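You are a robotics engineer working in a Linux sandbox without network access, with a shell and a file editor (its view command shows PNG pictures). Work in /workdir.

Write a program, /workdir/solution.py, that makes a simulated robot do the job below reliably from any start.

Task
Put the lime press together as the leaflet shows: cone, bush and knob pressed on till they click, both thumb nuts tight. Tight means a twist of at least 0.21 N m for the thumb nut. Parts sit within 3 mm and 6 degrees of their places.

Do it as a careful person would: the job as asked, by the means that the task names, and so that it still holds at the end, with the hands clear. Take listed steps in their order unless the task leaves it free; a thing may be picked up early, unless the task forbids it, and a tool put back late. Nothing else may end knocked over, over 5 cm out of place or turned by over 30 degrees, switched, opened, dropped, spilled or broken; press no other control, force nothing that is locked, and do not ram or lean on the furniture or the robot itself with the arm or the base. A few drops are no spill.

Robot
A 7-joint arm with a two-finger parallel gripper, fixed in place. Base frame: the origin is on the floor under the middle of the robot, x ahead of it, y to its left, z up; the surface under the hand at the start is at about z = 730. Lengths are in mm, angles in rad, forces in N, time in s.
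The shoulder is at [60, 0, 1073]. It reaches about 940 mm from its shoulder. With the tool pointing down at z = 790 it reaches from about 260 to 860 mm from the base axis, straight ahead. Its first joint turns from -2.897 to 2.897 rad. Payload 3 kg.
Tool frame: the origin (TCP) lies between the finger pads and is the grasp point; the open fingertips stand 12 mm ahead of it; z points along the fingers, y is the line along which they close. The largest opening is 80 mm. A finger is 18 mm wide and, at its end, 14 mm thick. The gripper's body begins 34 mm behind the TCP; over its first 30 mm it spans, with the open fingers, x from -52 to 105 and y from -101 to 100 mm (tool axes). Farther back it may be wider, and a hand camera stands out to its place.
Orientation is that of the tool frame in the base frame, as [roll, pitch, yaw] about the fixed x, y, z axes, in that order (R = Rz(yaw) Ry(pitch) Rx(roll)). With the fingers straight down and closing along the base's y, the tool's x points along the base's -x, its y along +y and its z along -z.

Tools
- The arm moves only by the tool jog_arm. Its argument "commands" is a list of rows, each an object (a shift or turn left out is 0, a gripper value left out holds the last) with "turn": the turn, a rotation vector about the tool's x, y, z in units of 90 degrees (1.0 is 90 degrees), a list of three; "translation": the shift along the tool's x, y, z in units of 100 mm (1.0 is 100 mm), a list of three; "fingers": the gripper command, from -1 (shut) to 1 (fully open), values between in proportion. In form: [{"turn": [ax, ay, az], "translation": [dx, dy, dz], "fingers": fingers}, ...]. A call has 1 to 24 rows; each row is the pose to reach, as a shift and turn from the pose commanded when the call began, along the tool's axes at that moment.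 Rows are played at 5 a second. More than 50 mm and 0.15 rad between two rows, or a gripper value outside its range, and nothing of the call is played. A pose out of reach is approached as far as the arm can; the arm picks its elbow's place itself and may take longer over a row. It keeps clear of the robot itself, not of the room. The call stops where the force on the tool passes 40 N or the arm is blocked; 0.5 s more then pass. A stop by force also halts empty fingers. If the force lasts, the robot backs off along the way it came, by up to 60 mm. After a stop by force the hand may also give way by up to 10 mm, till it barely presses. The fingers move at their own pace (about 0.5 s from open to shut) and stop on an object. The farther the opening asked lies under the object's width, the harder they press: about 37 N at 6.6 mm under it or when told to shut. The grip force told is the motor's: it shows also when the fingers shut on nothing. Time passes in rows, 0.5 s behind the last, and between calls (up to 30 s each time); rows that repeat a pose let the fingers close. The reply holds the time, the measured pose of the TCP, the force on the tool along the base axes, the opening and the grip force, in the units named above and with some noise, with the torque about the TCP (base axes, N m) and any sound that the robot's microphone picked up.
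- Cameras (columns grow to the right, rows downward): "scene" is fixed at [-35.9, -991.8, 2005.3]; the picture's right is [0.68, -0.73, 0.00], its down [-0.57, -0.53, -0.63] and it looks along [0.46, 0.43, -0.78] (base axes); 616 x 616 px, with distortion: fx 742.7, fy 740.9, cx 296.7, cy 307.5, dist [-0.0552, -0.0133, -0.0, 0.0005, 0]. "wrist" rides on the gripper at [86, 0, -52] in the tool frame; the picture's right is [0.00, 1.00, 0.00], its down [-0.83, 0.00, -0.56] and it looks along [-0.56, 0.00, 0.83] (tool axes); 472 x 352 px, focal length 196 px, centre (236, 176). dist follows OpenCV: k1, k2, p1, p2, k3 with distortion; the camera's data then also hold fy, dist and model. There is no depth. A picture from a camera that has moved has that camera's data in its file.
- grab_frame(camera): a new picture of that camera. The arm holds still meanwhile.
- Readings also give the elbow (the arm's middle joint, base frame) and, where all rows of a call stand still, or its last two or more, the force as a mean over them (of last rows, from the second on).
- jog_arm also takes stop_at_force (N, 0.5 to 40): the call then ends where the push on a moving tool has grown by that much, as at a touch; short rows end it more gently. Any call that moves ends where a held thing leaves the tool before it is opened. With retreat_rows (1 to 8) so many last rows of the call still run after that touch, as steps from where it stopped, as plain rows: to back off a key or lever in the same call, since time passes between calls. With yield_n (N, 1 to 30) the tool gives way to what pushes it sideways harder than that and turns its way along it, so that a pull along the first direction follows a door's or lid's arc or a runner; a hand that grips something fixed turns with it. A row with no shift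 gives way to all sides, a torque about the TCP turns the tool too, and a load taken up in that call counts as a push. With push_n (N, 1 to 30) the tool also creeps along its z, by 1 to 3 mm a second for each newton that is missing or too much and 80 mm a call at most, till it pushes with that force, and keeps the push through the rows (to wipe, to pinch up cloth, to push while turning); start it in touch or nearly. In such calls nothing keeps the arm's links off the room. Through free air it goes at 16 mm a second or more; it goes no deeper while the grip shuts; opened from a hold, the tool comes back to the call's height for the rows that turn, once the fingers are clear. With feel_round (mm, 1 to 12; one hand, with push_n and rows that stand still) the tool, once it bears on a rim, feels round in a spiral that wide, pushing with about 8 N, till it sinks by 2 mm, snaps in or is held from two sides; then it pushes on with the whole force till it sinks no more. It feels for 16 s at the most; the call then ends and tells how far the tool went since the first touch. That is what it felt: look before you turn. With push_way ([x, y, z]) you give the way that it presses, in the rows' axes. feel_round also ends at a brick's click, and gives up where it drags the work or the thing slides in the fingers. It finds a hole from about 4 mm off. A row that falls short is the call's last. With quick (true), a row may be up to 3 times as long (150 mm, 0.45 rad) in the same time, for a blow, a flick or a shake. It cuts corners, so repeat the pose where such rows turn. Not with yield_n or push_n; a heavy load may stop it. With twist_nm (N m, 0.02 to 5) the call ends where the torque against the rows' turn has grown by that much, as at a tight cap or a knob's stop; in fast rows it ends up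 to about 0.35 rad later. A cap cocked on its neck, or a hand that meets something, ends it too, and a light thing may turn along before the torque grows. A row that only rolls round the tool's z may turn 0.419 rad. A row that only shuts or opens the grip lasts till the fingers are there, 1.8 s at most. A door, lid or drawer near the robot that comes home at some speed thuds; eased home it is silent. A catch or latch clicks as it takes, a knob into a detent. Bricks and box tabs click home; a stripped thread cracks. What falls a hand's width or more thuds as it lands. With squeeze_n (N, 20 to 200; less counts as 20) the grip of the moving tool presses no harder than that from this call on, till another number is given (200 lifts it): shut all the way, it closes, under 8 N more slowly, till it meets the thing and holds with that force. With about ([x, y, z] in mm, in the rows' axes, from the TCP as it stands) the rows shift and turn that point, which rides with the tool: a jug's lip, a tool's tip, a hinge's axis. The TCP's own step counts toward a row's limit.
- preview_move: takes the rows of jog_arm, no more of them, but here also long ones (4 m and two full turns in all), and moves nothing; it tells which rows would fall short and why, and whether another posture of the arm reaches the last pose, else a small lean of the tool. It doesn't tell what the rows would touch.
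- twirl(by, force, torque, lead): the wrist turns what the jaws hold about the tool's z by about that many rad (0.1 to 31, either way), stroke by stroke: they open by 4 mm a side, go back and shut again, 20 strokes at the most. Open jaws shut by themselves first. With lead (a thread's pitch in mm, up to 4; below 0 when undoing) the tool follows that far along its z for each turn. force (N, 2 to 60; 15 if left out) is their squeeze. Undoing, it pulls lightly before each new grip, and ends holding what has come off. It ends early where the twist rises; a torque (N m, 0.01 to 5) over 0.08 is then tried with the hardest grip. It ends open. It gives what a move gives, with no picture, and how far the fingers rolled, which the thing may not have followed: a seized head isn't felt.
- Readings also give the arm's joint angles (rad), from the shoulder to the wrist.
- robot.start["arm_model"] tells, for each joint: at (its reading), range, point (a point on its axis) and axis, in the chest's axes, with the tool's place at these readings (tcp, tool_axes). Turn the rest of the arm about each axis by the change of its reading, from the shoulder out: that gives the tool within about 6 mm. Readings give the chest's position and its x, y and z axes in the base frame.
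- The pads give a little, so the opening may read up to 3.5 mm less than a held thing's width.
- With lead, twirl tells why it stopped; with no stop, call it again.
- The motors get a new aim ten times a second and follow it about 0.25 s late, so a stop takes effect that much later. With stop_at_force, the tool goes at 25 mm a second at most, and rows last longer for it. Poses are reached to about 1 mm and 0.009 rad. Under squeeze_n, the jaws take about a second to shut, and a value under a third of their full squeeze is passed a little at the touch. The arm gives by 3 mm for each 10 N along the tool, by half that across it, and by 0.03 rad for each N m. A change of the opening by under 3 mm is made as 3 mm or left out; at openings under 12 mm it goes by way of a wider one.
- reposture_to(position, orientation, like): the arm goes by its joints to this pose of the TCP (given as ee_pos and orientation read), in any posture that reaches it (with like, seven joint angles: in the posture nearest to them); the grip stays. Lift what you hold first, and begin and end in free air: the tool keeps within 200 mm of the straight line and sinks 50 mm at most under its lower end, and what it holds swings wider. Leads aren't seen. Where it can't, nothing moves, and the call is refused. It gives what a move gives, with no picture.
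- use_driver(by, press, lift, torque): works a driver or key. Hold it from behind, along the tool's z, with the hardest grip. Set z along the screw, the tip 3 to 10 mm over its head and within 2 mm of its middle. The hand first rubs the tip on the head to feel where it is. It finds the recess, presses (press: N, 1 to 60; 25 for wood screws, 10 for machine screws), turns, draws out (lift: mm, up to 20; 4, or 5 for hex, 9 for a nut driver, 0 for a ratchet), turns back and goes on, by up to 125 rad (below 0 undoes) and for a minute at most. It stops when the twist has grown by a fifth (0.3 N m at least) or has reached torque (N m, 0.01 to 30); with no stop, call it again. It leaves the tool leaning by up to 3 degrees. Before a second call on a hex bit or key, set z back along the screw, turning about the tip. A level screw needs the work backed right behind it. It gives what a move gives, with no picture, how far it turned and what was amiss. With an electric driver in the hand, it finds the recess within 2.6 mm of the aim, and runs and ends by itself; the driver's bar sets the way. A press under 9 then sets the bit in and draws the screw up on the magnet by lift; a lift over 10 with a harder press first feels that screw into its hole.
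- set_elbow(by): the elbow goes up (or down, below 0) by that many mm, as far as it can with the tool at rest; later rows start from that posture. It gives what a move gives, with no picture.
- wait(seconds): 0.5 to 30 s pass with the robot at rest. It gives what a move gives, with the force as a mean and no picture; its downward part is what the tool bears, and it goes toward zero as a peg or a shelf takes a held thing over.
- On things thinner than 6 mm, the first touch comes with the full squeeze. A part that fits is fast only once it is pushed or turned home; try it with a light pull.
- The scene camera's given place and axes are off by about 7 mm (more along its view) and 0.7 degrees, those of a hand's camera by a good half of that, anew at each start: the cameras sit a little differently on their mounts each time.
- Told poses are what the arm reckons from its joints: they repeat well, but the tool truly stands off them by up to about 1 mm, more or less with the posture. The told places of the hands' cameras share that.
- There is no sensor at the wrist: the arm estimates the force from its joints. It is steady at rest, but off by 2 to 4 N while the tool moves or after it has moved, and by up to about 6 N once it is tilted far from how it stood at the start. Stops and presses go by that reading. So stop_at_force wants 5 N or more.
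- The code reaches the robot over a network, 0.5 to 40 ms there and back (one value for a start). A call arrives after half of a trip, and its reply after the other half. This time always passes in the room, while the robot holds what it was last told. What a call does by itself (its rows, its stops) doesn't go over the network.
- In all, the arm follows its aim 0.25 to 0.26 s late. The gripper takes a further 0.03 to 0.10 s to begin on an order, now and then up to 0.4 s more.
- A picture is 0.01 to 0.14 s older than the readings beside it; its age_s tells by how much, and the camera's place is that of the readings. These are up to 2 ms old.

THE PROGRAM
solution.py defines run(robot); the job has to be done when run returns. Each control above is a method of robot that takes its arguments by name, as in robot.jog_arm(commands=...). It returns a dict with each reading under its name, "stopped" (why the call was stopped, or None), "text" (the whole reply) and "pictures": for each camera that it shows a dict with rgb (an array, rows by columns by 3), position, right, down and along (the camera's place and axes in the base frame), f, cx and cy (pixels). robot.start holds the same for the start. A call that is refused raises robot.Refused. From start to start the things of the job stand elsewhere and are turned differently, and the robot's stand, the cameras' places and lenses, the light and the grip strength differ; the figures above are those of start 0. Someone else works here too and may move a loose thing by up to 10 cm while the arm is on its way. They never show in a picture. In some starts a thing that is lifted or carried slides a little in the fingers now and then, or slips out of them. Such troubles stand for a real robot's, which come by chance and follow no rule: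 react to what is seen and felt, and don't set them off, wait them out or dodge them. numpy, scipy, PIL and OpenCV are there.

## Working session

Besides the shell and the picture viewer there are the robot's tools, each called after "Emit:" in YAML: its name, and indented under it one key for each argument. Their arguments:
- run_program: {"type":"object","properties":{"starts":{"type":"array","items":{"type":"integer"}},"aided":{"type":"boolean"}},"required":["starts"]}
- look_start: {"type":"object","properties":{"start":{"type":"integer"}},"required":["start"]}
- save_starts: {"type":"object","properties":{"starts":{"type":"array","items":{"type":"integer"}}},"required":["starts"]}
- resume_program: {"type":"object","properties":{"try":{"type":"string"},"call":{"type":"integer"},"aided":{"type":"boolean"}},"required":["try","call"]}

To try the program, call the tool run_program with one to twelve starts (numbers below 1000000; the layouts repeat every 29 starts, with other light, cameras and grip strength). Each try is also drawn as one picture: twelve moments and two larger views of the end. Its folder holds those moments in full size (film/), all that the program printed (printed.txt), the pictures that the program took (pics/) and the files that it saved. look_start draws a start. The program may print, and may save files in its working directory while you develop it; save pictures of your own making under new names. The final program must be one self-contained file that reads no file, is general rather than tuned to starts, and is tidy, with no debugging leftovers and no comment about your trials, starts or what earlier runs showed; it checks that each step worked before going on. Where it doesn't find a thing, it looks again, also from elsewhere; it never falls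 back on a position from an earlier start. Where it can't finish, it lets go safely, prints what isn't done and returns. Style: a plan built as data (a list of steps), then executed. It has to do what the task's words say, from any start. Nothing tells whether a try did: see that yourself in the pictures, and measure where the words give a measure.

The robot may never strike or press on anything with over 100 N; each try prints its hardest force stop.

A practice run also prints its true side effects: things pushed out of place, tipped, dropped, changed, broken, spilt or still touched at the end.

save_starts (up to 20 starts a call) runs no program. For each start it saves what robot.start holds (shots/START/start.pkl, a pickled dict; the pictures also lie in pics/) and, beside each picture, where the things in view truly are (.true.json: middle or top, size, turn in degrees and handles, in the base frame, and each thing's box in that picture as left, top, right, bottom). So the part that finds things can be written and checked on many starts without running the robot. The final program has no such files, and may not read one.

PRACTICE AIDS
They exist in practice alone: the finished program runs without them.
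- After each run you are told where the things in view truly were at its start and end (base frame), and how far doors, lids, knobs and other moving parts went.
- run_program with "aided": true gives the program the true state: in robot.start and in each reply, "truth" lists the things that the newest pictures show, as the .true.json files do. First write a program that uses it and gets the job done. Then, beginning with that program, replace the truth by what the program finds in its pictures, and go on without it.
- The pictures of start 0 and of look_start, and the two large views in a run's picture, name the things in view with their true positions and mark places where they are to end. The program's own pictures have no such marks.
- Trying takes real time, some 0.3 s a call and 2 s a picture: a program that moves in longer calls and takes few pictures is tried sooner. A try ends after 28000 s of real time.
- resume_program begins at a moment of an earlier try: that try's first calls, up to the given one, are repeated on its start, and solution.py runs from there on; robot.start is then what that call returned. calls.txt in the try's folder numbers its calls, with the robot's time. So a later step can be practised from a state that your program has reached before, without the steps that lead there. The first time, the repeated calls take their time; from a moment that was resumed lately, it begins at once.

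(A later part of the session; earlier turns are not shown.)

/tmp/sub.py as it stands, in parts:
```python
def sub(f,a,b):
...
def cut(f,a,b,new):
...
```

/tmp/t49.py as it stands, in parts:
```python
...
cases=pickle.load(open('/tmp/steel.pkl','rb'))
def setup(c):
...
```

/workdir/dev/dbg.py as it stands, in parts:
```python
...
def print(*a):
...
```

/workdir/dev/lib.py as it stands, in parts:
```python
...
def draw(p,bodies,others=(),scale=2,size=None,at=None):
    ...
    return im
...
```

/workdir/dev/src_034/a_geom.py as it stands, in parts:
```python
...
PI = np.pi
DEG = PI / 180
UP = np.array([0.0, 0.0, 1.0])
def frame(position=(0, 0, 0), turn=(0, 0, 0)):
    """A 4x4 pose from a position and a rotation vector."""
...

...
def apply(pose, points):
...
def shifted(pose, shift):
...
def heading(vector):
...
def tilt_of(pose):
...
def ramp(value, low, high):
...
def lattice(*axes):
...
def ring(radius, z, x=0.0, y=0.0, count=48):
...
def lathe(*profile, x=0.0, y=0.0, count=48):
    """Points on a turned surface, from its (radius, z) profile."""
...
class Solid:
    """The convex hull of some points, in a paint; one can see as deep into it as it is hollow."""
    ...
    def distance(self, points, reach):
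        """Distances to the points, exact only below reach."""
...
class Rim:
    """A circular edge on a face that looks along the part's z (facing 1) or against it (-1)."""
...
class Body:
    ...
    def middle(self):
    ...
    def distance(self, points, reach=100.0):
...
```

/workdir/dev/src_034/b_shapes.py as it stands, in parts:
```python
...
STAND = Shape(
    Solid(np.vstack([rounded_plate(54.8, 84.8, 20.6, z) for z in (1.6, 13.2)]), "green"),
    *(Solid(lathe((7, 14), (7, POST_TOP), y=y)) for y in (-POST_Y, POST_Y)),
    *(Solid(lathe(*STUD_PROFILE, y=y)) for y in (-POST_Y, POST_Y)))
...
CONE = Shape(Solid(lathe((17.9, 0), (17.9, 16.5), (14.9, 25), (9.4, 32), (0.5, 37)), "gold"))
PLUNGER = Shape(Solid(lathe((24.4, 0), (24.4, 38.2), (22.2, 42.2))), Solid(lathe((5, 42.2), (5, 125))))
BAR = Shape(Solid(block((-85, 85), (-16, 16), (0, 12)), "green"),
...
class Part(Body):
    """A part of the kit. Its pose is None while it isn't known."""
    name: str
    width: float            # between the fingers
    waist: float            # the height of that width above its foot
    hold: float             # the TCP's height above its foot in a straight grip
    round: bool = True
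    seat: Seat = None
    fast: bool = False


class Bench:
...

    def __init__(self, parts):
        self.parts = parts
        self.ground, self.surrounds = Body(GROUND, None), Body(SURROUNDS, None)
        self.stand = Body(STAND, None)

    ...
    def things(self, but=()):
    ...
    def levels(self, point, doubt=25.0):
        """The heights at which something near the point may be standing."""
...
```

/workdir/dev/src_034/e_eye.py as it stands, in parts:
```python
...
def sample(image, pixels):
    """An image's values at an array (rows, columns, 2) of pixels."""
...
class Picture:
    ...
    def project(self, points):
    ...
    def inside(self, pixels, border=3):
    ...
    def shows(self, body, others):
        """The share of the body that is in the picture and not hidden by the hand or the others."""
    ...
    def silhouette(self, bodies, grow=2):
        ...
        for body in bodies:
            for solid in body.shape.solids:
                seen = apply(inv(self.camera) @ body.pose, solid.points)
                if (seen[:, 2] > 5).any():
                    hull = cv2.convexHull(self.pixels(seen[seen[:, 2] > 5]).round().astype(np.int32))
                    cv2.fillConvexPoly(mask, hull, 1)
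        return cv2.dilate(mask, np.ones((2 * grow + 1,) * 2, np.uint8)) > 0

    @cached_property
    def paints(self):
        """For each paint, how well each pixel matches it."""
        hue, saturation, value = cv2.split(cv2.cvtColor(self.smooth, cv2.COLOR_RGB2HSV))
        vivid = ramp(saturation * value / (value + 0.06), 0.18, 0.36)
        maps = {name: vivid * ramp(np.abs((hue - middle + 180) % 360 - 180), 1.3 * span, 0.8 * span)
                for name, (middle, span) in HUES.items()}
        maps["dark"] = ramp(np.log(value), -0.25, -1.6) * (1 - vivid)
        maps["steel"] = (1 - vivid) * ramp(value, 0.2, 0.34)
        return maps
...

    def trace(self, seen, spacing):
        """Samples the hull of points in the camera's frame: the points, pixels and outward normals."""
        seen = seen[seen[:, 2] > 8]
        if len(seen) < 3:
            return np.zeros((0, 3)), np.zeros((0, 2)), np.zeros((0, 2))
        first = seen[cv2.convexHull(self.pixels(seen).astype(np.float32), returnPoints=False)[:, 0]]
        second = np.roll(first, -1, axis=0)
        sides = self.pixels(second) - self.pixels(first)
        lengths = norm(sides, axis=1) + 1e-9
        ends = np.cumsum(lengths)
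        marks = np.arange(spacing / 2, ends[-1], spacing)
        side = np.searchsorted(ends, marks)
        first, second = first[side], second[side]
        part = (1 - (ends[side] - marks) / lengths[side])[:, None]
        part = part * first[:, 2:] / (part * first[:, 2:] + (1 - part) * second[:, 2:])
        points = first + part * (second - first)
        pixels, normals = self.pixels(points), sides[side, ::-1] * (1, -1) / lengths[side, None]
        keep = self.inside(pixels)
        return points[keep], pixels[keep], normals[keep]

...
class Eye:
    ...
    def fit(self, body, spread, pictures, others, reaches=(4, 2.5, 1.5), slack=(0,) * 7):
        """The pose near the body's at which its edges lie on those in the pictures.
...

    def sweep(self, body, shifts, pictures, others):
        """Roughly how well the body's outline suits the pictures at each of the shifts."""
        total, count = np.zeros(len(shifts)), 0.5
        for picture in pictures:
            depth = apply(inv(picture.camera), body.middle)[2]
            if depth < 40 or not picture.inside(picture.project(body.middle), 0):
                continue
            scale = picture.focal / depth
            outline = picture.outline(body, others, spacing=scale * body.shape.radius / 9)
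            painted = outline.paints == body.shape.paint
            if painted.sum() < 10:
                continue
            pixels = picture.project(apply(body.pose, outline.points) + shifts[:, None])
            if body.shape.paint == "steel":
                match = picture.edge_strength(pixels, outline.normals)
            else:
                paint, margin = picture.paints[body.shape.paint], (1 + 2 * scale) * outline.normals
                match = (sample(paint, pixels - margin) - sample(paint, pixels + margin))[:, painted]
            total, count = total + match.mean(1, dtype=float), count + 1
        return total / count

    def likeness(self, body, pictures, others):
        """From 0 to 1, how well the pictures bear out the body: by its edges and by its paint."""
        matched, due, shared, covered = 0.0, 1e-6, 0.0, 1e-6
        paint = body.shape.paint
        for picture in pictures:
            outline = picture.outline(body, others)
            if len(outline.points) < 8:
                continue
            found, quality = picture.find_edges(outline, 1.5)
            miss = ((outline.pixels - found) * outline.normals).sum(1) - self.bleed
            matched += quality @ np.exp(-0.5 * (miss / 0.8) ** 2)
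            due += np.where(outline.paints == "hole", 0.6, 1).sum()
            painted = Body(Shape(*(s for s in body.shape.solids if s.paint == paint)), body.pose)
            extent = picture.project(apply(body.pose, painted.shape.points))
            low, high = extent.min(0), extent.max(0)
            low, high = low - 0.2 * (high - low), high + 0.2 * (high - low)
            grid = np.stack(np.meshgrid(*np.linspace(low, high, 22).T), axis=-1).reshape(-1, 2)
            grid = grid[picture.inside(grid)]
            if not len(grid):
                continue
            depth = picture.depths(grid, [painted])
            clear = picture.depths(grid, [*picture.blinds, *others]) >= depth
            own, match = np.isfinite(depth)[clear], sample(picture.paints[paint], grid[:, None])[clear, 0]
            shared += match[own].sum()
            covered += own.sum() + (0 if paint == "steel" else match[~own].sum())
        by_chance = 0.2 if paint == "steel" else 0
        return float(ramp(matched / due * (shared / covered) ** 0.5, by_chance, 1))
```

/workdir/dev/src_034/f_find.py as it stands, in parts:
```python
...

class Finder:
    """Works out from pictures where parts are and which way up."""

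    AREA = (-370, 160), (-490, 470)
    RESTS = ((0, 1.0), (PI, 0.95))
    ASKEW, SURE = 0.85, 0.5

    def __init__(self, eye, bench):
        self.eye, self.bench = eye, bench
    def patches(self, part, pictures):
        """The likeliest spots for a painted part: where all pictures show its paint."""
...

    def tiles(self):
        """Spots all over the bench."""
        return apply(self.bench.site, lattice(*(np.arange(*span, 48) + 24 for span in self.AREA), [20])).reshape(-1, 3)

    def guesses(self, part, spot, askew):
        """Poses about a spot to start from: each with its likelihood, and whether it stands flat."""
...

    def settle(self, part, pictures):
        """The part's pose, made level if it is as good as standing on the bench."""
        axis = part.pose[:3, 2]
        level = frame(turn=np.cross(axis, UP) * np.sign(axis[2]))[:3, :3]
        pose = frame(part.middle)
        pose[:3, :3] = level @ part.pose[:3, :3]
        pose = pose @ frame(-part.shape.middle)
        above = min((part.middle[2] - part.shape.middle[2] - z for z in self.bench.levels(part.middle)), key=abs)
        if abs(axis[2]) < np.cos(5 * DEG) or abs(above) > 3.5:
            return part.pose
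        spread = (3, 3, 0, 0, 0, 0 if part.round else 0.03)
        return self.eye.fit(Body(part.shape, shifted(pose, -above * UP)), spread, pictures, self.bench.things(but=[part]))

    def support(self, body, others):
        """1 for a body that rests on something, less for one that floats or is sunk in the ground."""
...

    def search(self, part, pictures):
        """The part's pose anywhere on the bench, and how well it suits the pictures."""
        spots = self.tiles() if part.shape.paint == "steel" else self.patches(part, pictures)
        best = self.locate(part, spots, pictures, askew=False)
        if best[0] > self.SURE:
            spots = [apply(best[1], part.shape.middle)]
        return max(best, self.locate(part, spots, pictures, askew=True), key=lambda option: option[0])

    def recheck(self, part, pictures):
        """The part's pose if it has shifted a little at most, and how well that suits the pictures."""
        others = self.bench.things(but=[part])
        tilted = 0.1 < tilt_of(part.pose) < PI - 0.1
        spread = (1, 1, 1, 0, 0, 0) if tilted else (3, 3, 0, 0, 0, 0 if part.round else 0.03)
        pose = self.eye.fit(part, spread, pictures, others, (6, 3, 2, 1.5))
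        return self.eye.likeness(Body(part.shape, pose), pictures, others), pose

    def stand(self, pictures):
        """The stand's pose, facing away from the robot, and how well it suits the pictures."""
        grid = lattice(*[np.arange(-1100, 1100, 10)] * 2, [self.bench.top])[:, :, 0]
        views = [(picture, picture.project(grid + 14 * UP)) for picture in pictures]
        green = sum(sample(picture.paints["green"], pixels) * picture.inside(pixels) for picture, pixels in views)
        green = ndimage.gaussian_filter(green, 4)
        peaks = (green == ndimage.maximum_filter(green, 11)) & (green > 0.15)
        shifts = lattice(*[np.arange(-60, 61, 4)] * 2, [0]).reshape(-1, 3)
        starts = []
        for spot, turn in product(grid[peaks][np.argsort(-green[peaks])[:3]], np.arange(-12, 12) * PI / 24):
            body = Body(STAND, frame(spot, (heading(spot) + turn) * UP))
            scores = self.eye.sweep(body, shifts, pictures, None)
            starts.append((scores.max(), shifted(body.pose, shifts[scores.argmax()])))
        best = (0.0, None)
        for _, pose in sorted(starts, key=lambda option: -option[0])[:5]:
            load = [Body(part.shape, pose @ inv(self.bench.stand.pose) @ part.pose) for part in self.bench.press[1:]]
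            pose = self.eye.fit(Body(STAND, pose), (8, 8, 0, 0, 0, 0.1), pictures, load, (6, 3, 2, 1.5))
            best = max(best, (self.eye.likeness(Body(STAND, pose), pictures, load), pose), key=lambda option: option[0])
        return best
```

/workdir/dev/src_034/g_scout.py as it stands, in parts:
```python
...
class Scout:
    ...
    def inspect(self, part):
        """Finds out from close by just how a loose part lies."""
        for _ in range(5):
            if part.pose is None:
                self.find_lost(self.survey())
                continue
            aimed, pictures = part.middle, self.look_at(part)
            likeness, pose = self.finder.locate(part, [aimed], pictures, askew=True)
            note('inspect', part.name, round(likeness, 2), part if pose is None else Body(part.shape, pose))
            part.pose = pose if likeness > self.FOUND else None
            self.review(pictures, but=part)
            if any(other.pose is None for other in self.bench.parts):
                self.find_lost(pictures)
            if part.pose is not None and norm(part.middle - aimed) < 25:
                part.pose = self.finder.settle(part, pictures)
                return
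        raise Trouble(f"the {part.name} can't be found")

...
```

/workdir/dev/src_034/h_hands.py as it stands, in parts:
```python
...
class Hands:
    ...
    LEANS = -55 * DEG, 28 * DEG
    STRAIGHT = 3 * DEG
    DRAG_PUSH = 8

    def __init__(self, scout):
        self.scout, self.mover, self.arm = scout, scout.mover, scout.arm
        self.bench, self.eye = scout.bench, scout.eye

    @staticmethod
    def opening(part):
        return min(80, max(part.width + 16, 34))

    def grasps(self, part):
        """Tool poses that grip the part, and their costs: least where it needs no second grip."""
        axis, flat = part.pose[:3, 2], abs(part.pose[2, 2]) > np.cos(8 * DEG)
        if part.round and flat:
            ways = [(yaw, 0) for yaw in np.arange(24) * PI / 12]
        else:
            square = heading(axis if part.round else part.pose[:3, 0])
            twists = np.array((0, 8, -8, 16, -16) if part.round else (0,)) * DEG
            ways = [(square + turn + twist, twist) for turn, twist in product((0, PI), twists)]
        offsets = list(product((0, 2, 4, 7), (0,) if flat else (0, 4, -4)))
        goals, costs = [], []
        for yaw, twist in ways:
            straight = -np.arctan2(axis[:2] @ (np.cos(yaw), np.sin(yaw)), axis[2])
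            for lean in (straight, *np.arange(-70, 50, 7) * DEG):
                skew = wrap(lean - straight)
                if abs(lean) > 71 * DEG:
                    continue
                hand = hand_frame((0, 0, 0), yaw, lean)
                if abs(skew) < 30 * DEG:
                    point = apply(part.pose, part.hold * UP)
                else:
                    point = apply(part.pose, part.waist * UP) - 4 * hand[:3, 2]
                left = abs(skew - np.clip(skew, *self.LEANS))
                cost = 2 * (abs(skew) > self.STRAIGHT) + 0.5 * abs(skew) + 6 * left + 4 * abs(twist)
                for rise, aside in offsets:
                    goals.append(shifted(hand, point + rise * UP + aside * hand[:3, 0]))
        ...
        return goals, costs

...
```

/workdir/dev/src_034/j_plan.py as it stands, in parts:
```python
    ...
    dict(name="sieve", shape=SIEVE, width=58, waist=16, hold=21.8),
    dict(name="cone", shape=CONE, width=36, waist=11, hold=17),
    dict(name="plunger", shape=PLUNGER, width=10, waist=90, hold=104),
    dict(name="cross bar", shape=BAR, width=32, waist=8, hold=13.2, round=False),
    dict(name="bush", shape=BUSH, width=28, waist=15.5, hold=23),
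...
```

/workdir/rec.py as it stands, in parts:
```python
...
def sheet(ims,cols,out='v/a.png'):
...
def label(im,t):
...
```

```bash
cd /workdir; cat > /tmp/t50.py <<'E'
exec(open('/tmp/t49.py').read().split("def maps")[0])
ims=[]
for k,c in enumerate(cases):
    if c['kind']=='lying':
        eye,bench,part,P=setup(c); print(k,c['d'][5:],c['name'],c['t']['centre'],c['t']['tilt'],c['t']['yaw'],apply(inv(bench.site),c['t']['centre']))
        for p in P: ims.append(label(draw(p,[],scale=2,size=170,at=np.array(c['t']['centre'])),k))
sheet(ims,9)
E
python3 /tmp/t50.py
```

```text
100 034_start113 steel juice cup [705.0, 151.0, 771.0] 90 54.0 [ 22.16 151.27  29.37]
103 034_start113 plunger [557.0, 342.0, 760.0] 103 34.0 [-125.96  342.18   18.37]
104 034_start113 plunger [557.0, 342.0, 760.0] 103 34.0 [-125.96  342.18   18.37]
105 034_start113 plunger [557.0, 342.0, 760.0] 103 34.0 [-125.96  342.18   18.37]
106 034_start113 plunger [557.0, 342.0, 760.0] 103 34.0 [-125.96  342.18   18.37]
111 034_start204 plunger [461.0, 712.0, 764.0] 94 -31.0 [ 98.76 276.37  21.69]
116 034_start306 steel juice cup [473.0, 724.0, 771.0] 90 80.0 [113.51 227.69  29.31]
117 034_start306 steel juice cup [473.0, 724.0, 771.0] 90 80.0 [113.51 227.69  29.31]
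118 034_start306 steel juice cup [473.0, 724.0, 771.0] 90 80.0 [113.51 227.69  29.31]
119 034_start306 steel juice cup [473.0, 724.0, 771.0] 90 80.0 [113.51 227.69  29.31]
120 034_start306 plunger [664.0, 438.0, 760.0] 103 -6.0 [  47.51 -109.83   18.31]
121 034_start306 plunger [664.0, 438.0, 760.0] 103 -6.0 [  47.51 -109.83   18.31]
123 034_start306 plunger [664.0, 438.0, 760.0] 103 -6.0 [  47.51 -109.83   18.31]
124 034_start306 plunger [664.0, 438.0, 760.0] 103 -6.0 [  47.51 -109.83   18.31]
128 034_start306 plunger [734.0, 475.0, 760.0] 103 -167.0 [ 123.25 -132.91   18.31]
```

View /workdir/v/a.png

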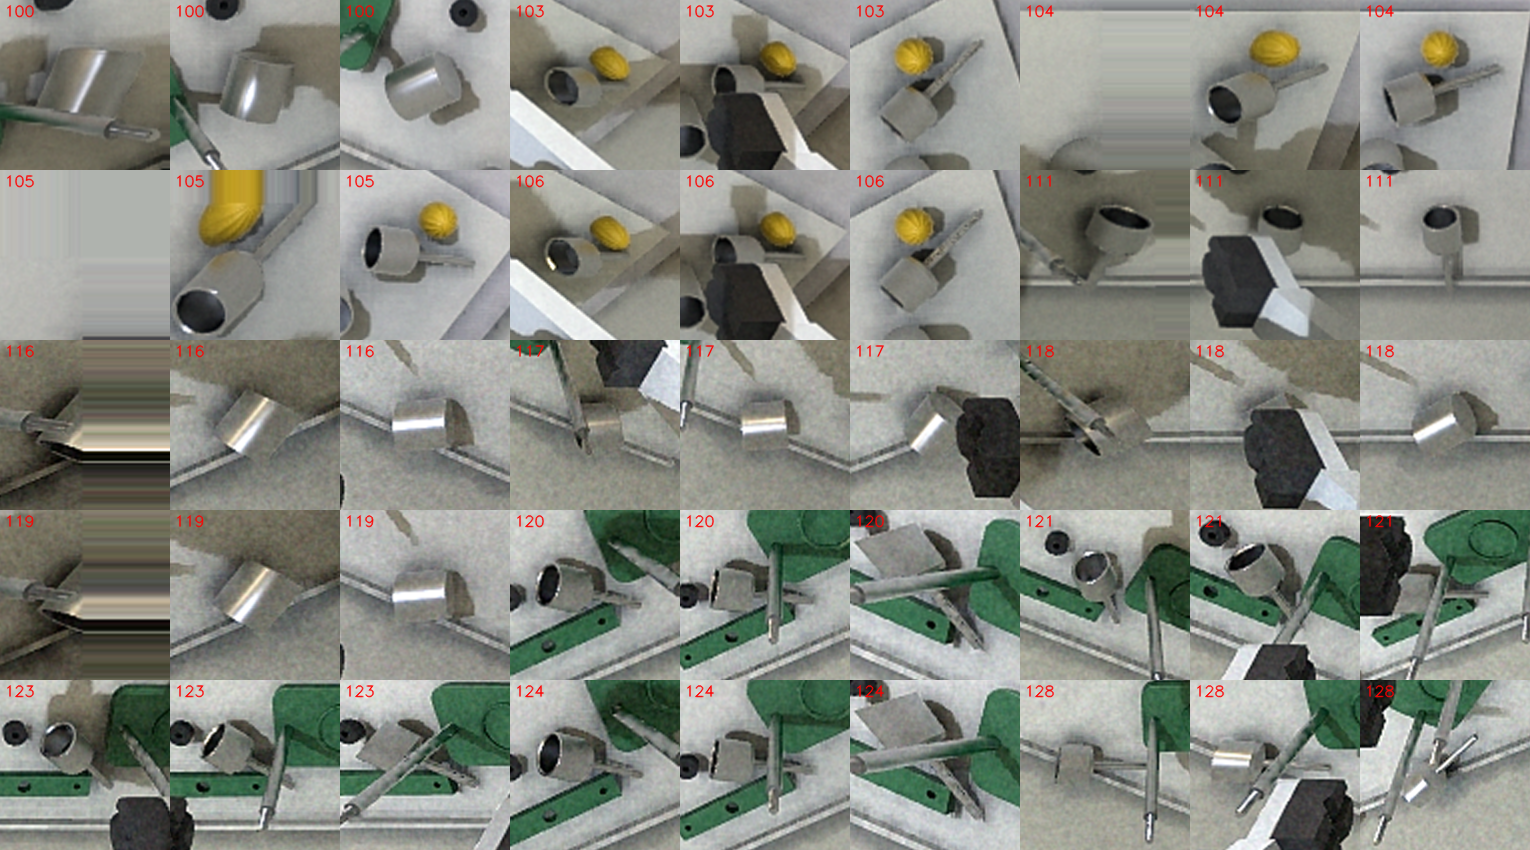

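```bash
cd /workdir; cat > /tmp/e9.py <<'E'
exec(open('/workdir/dev/sub.py').read())
sub('b_shapes.py','Solid(lathe((5, 42.2), (5, 125))))','Solid(lathe((5, 42.2), (5, 125))),\n                rims=[Rim(ring(21.2, 0), -1)])')
sub('b_shapes.py','''    round: bool = True
''','''    ends: tuple = (0, 180)  # the tilts, in degrees, at which it can stand
    lies: float = 90        # and the one at which it lies
    round: bool = True
''')
sub('j_plan.py','waist=11, hold=17)','waist=11, hold=17, ends=(0,))')
sub('j_plan.py','hold=104)','hold=104, ends=(0,), lies=100)')
sub('j_plan.py','hold=13.2, round=False)','hold=13.2, ends=(0,), round=False)')
cut('e_eye.py','    @cached_property\n    def edge_maps','    def trace','''    def evidence(self, paint, others):
        """A map of the paint; for steel, maps of the edges in eight directions that the others don't explain."""
        if paint != "steel":
            return self.paints[paint]
        right, down = np.gradient(self.smooth, axis=(1, 0))
        across = [np.sqrt(np.square(x * right + y * down).mean(2)) for x, y, _ in ring(1, 0, count=16)[:8].tolist()]
        maps = [ramp(across[i] - across[i - 4], 0.5 * self.grain, 2 * self.grain + 0.012) for i in range(8)]
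        maps = np.array([edges - cv2.blur(edges, (15, 15)) for edges in maps])
        maps[:, self.silhouette([*self.blinds, *others])] = 0.1
        return maps

''')
cut('e_eye.py','    def sweep(','    def likeness','''    @staticmethod
    def sweep(body, shifts, views):
        """Roughly how well the body's outline suits the views (pictures with their evidence) at each shift."""
        total, count = np.zeros(len(shifts)), 0.5
        for picture, evidence in views:
            depth = apply(inv(picture.camera), body.middle)[2]
            if depth < 40 or not picture.inside(picture.project(body.middle), 0):
                continue
            scale = picture.focal / depth
            outline = picture.outline(body, spacing=scale * body.shape.radius / 9)
            painted = outline.paints == body.shape.paint
            if painted.sum() < 10:
                continue
            pixels = picture.project(apply(body.pose, outline.points) + shifts[:, None])
            if body.shape.paint == "steel":
                direction = np.round(heading(outline.normals.T) * 8 / PI).astype(int) % 8
                column, row = np.moveaxis(np.clip(pixels.round().astype(int), 0, picture.size - 1), -1, 0)
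                match = evidence[direction, row, column]
            else:
                margin = (1 + 2 * scale) * outline.normals
                match = (sample(evidence, pixels - margin) - sample(evidence, pixels + margin))[:, painted]
            total, count = total + match.mean(1, dtype=float), count + 1
        return total / count

''')
cut('f_find.py','    RESTS =','    def __init__','''    SURE = 0.5

''')
cut('f_find.py','    def tiles','    def settle','''    def guesses(self, part, spot, tilt, resting):
        """Poses of the part at a tilt and all spins: at the spot, or resting on the bench below it."""
        count = 1 if part.round and tilt % 180 == 0 else max(12, int(part.shape.radius / 2))
        for spin in np.arange(count if part.round else count // 2) * 2 * PI / count:
            pose = frame(spot, spin * UP) @ frame(turn=(tilt * DEG, 0, 0)) @ frame(-part.shape.middle)
            lowest = apply(pose, part.shape.points)[:, 2].min()
            for level in self.bench.levels(spot, 45) if resting else [lowest]:
                yield shifted(pose, (level - lowest) * UP)

    def locate(self, part, spots, pictures, tilts, resting, reach=24):
        """The pose near one of the spots, from one of the tilts, that suits the pictures best, and how well."""
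        others = self.bench.things(but=[part])
        views = [(picture, picture.evidence(part.shape.paint, others)) for picture in pictures]
        across = np.arange(-reach, reach + 1, 3)
        shifts = lattice(across, across, [0] if resting else np.arange(-12, 13, 4)).reshape(-1, 3)
        flat = resting and tilts == part.ends
        starts = []
        for spot, tilt in product(spots, tilts):
            chance = (1 if flat else 0.85) * (1 - tilt / 3600)
            for pose in self.guesses(part, spot, tilt, resting):
                scores = self.eye.sweep(Body(part.shape, pose), shifts, views)
                body = Body(part.shape, shifted(pose, shifts[scores.argmax()]))
                if all(other.distance(body.middle[None])[0] > 4 for other in (self.bench.surrounds, *others)):
                    starts.append((scores.max() * chance, body, chance))
        spread = (5, 5, 2, 0, 0) if flat else (5, 5, 5, 0.3, 0.3)
        best, tried = (0.0, None), []
        for _, start, chance in sorted(starts, key=lambda option: -option[0]):
            if len(tried) < 8 and sum(norm(start.middle - middle) < 40 for middle in tried) < max(2, 6 / len(spots)):
                tried.append(start.middle)
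                pose = self.eye.fit(start, (*spread, 0.15 * (not part.round)), pictures, others, (6, 4, 3, 2, 1.5))
                body = Body(part.shape, pose)
                shown = ramp(sum(picture.shows(body, others) for picture in pictures), 0.2, 0.9)
                likeness = chance * shown * self.support(body, others) * self.eye.likeness(body, pictures, others)
                best = likeliest(best, (likeness, pose))
        return best

    def examine(self, part, spots, pictures):
        """The part's pose near one of the spots, whichever way it is turned, and how well it suits the pictures."""
        best = self.locate(part, spots, pictures, part.ends, resting=True)
        if best[0] > self.SURE:
            spots = [apply(best[1], part.shape.middle)]
        tilts = (*part.ends, 45, part.lies, 135) if part.round else part.ends
        return likeliest(best, self.locate(part, spots, pictures, tilts, resting=False))

    def search(self, part, pictures):
        """The part's pose anywhere on the bench, and how well it suits the pictures."""
        if part.shape.paint != "steel":
            return self.examine(part, self.patches(part, pictures), pictures)
        tiles = apply(self.bench.site, lattice(*(np.arange(*span, 90) + 45 for span in self.AREA), [0])).reshape(-1, 3)
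        best = self.locate(part, tiles, pictures, part.ends, resting=True, reach=45)
        if best[0] < self.SURE:
            best = likeliest(best, self.locate(part, tiles, pictures, (part.lies,), resting=True, reach=45))
        return best

''')
cut('f_find.py','    def search(self, part, pictures):\n        """The part\'s pose anywhere on the bench, and how well it suits the pictures."""\n        spots','    def recheck','')
sub('f_find.py','class Finder:','''def likeliest(*options):
    return max(options, key=lambda option: option[0])


class Finder:''')
sub('f_find.py','''        views = [(picture, picture.project(grid + 14 * UP)) for picture in pictures]
        green = sum(sample(picture.paints["green"], pixels) * picture.inside(pixels) for picture, pixels in views)
''','''        views, green = [(picture, picture.paints["green"]) for picture in pictures], np.zeros(grid.shape[:2])
        for picture, evidence in views:
            pixels = picture.project(grid + 14 * UP)
            green += sample(evidence, pixels) * picture.inside(pixels)
''')
sub('f_find.py','self.eye.sweep(body, shifts, pictures, None)','self.eye.sweep(body, shifts, views)')
sub('f_find.py','best = max(best, (self.eye.likeness(Body(STAND, pose), pictures, load), pose), key=lambda option: option[0])','best = likeliest(best, (self.eye.likeness(Body(STAND, pose), pictures, load), pose))')
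sub('g_scout.py','self.finder.locate(part, [aimed], pictures, askew=True)','self.finder.examine(part, [aimed], pictures)')
E
python3 /tmp/e9.py; cat > /tmp/t51.py <<'E'
exec(open('/tmp/t49.py').read().split("def maps")[0])
def job(ks):
    c=dict(cases[ks[0]]); c['shots']=sum((cases[k]['shots'] for k in ks),[]); c['gaps']=sum((cases[k]['gaps'] for k in ks),[])
    eye,bench,part,P=setup(c); f=Finder(eye,bench); t=c['t']; t0=time.time()
    l,pose=f.examine(part,[np.array(t['centre'])+(6,-5,3)],P) if c['kind']=='close' else f.search(part,P)
    e=999 if pose is None else norm(apply(pose,part.shape.middle)-t['centre'])
    return ks,c['d'][5:],c['kind'],part.name,round(l,2),round(e,1),None if pose is None else round(tilt_of(pose)/DEG),t['tilt'],round(time.time()-t0)
if __name__=='__main__':
  K=eval(sys.argv[1])
  with Pool(2) as pool:
    for r in pool.imap(job,K): print(*r,flush=True)
E
time OMP_NUM_THREADS=1 timeout 570 python3 /tmp/t51.py "[[k] for k,c in enumerate(cases) if c['kind']=='close']+[[100],[103],[104],[103,104,105],[111],[116],[116,117,118],[120],[120,121,123],[128]]"
```

```text
[101] 034_start113 close cup 0.69 1.0 90 90 1
[102] 034_start113 close cup 0.68 1.4 90 90 1
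[122] 034_start306 close plunger 0.46 5.0 102 103 1
[125] 034_start306 close plunger 0.5 3.2 100 103 1
[126] 034_start306 close plunger 0.49 3.5 99 103 1
[127] 034_start306 close plunger 0.53 3.0 101 103 1
[100] 034_start113 lying cup 0.55 1.2 91 90 11
[103] 034_start113 lying plunger 0.58 1.0 103 103 24
[104] 034_start113 lying plunger 0.55 1.6 102 103 20
[103, 104, 105] 034_start113 lying plunger 0.56 1.2 102 103 55
[111] 034_start204 lying plunger 0.51 2.8 92 94 19
[116] 034_start306 lying cup 0.54 1.5 89 90 11
[116, 117, 118] 034_start306 lying cup 0.49 1.7 92 90 43
[120] 034_start306 lying plunger 0.6 3.3 100 103 17
[120, 121, 123] 034_start306 lying plunger 0.56 1.7 102 103 62
[128] 034_start306 lying plunger 0.48 4.2 99 103 23
real	2m43.713s
user	4m53.594s
sys	0m0.448s
```

```bash
cd /workdir; wc -l dev/src/*.py; cat build.sh; ls runs | tail -20
```

```text
  183 dev/src/a_geom.py
  134 dev/src/b_shapes.py
  154 dev/src/c_arm.py
  165 dev/src/d_move.py
  281 dev/src/e_eye.py
  138 dev/src/f_find.py
  148 dev/src/g_scout.py
  253 dev/src/h_hands.py
  211 dev/src/i_fit.py
   73 dev/src/j_plan.py
 1740 total
#!/bin/sh
# ./build.sh [extra files]: development build;  ./build.sh final: tidy build
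cd /workdir
if [ "$1" = final ]; then cat dev/src/*.py | grep -v '^ *note(' > solution.py
else cat dev/src/*.py dev/rec.py dev/dbg.py "$@" > solution.py; fi
python3 -c "import ast;ast.parse(open('solution.py').read())" && wc -l solution.py
031_start16
031_start3
031_start4
031_start6
031_start8
032_start17
032_start18
032_start2
032_start21
032_start22
032_start24
032_start26
032_start27
032_start28
033_start2
033_start22
033_start26
034_start113
034_start204
034_start306
```

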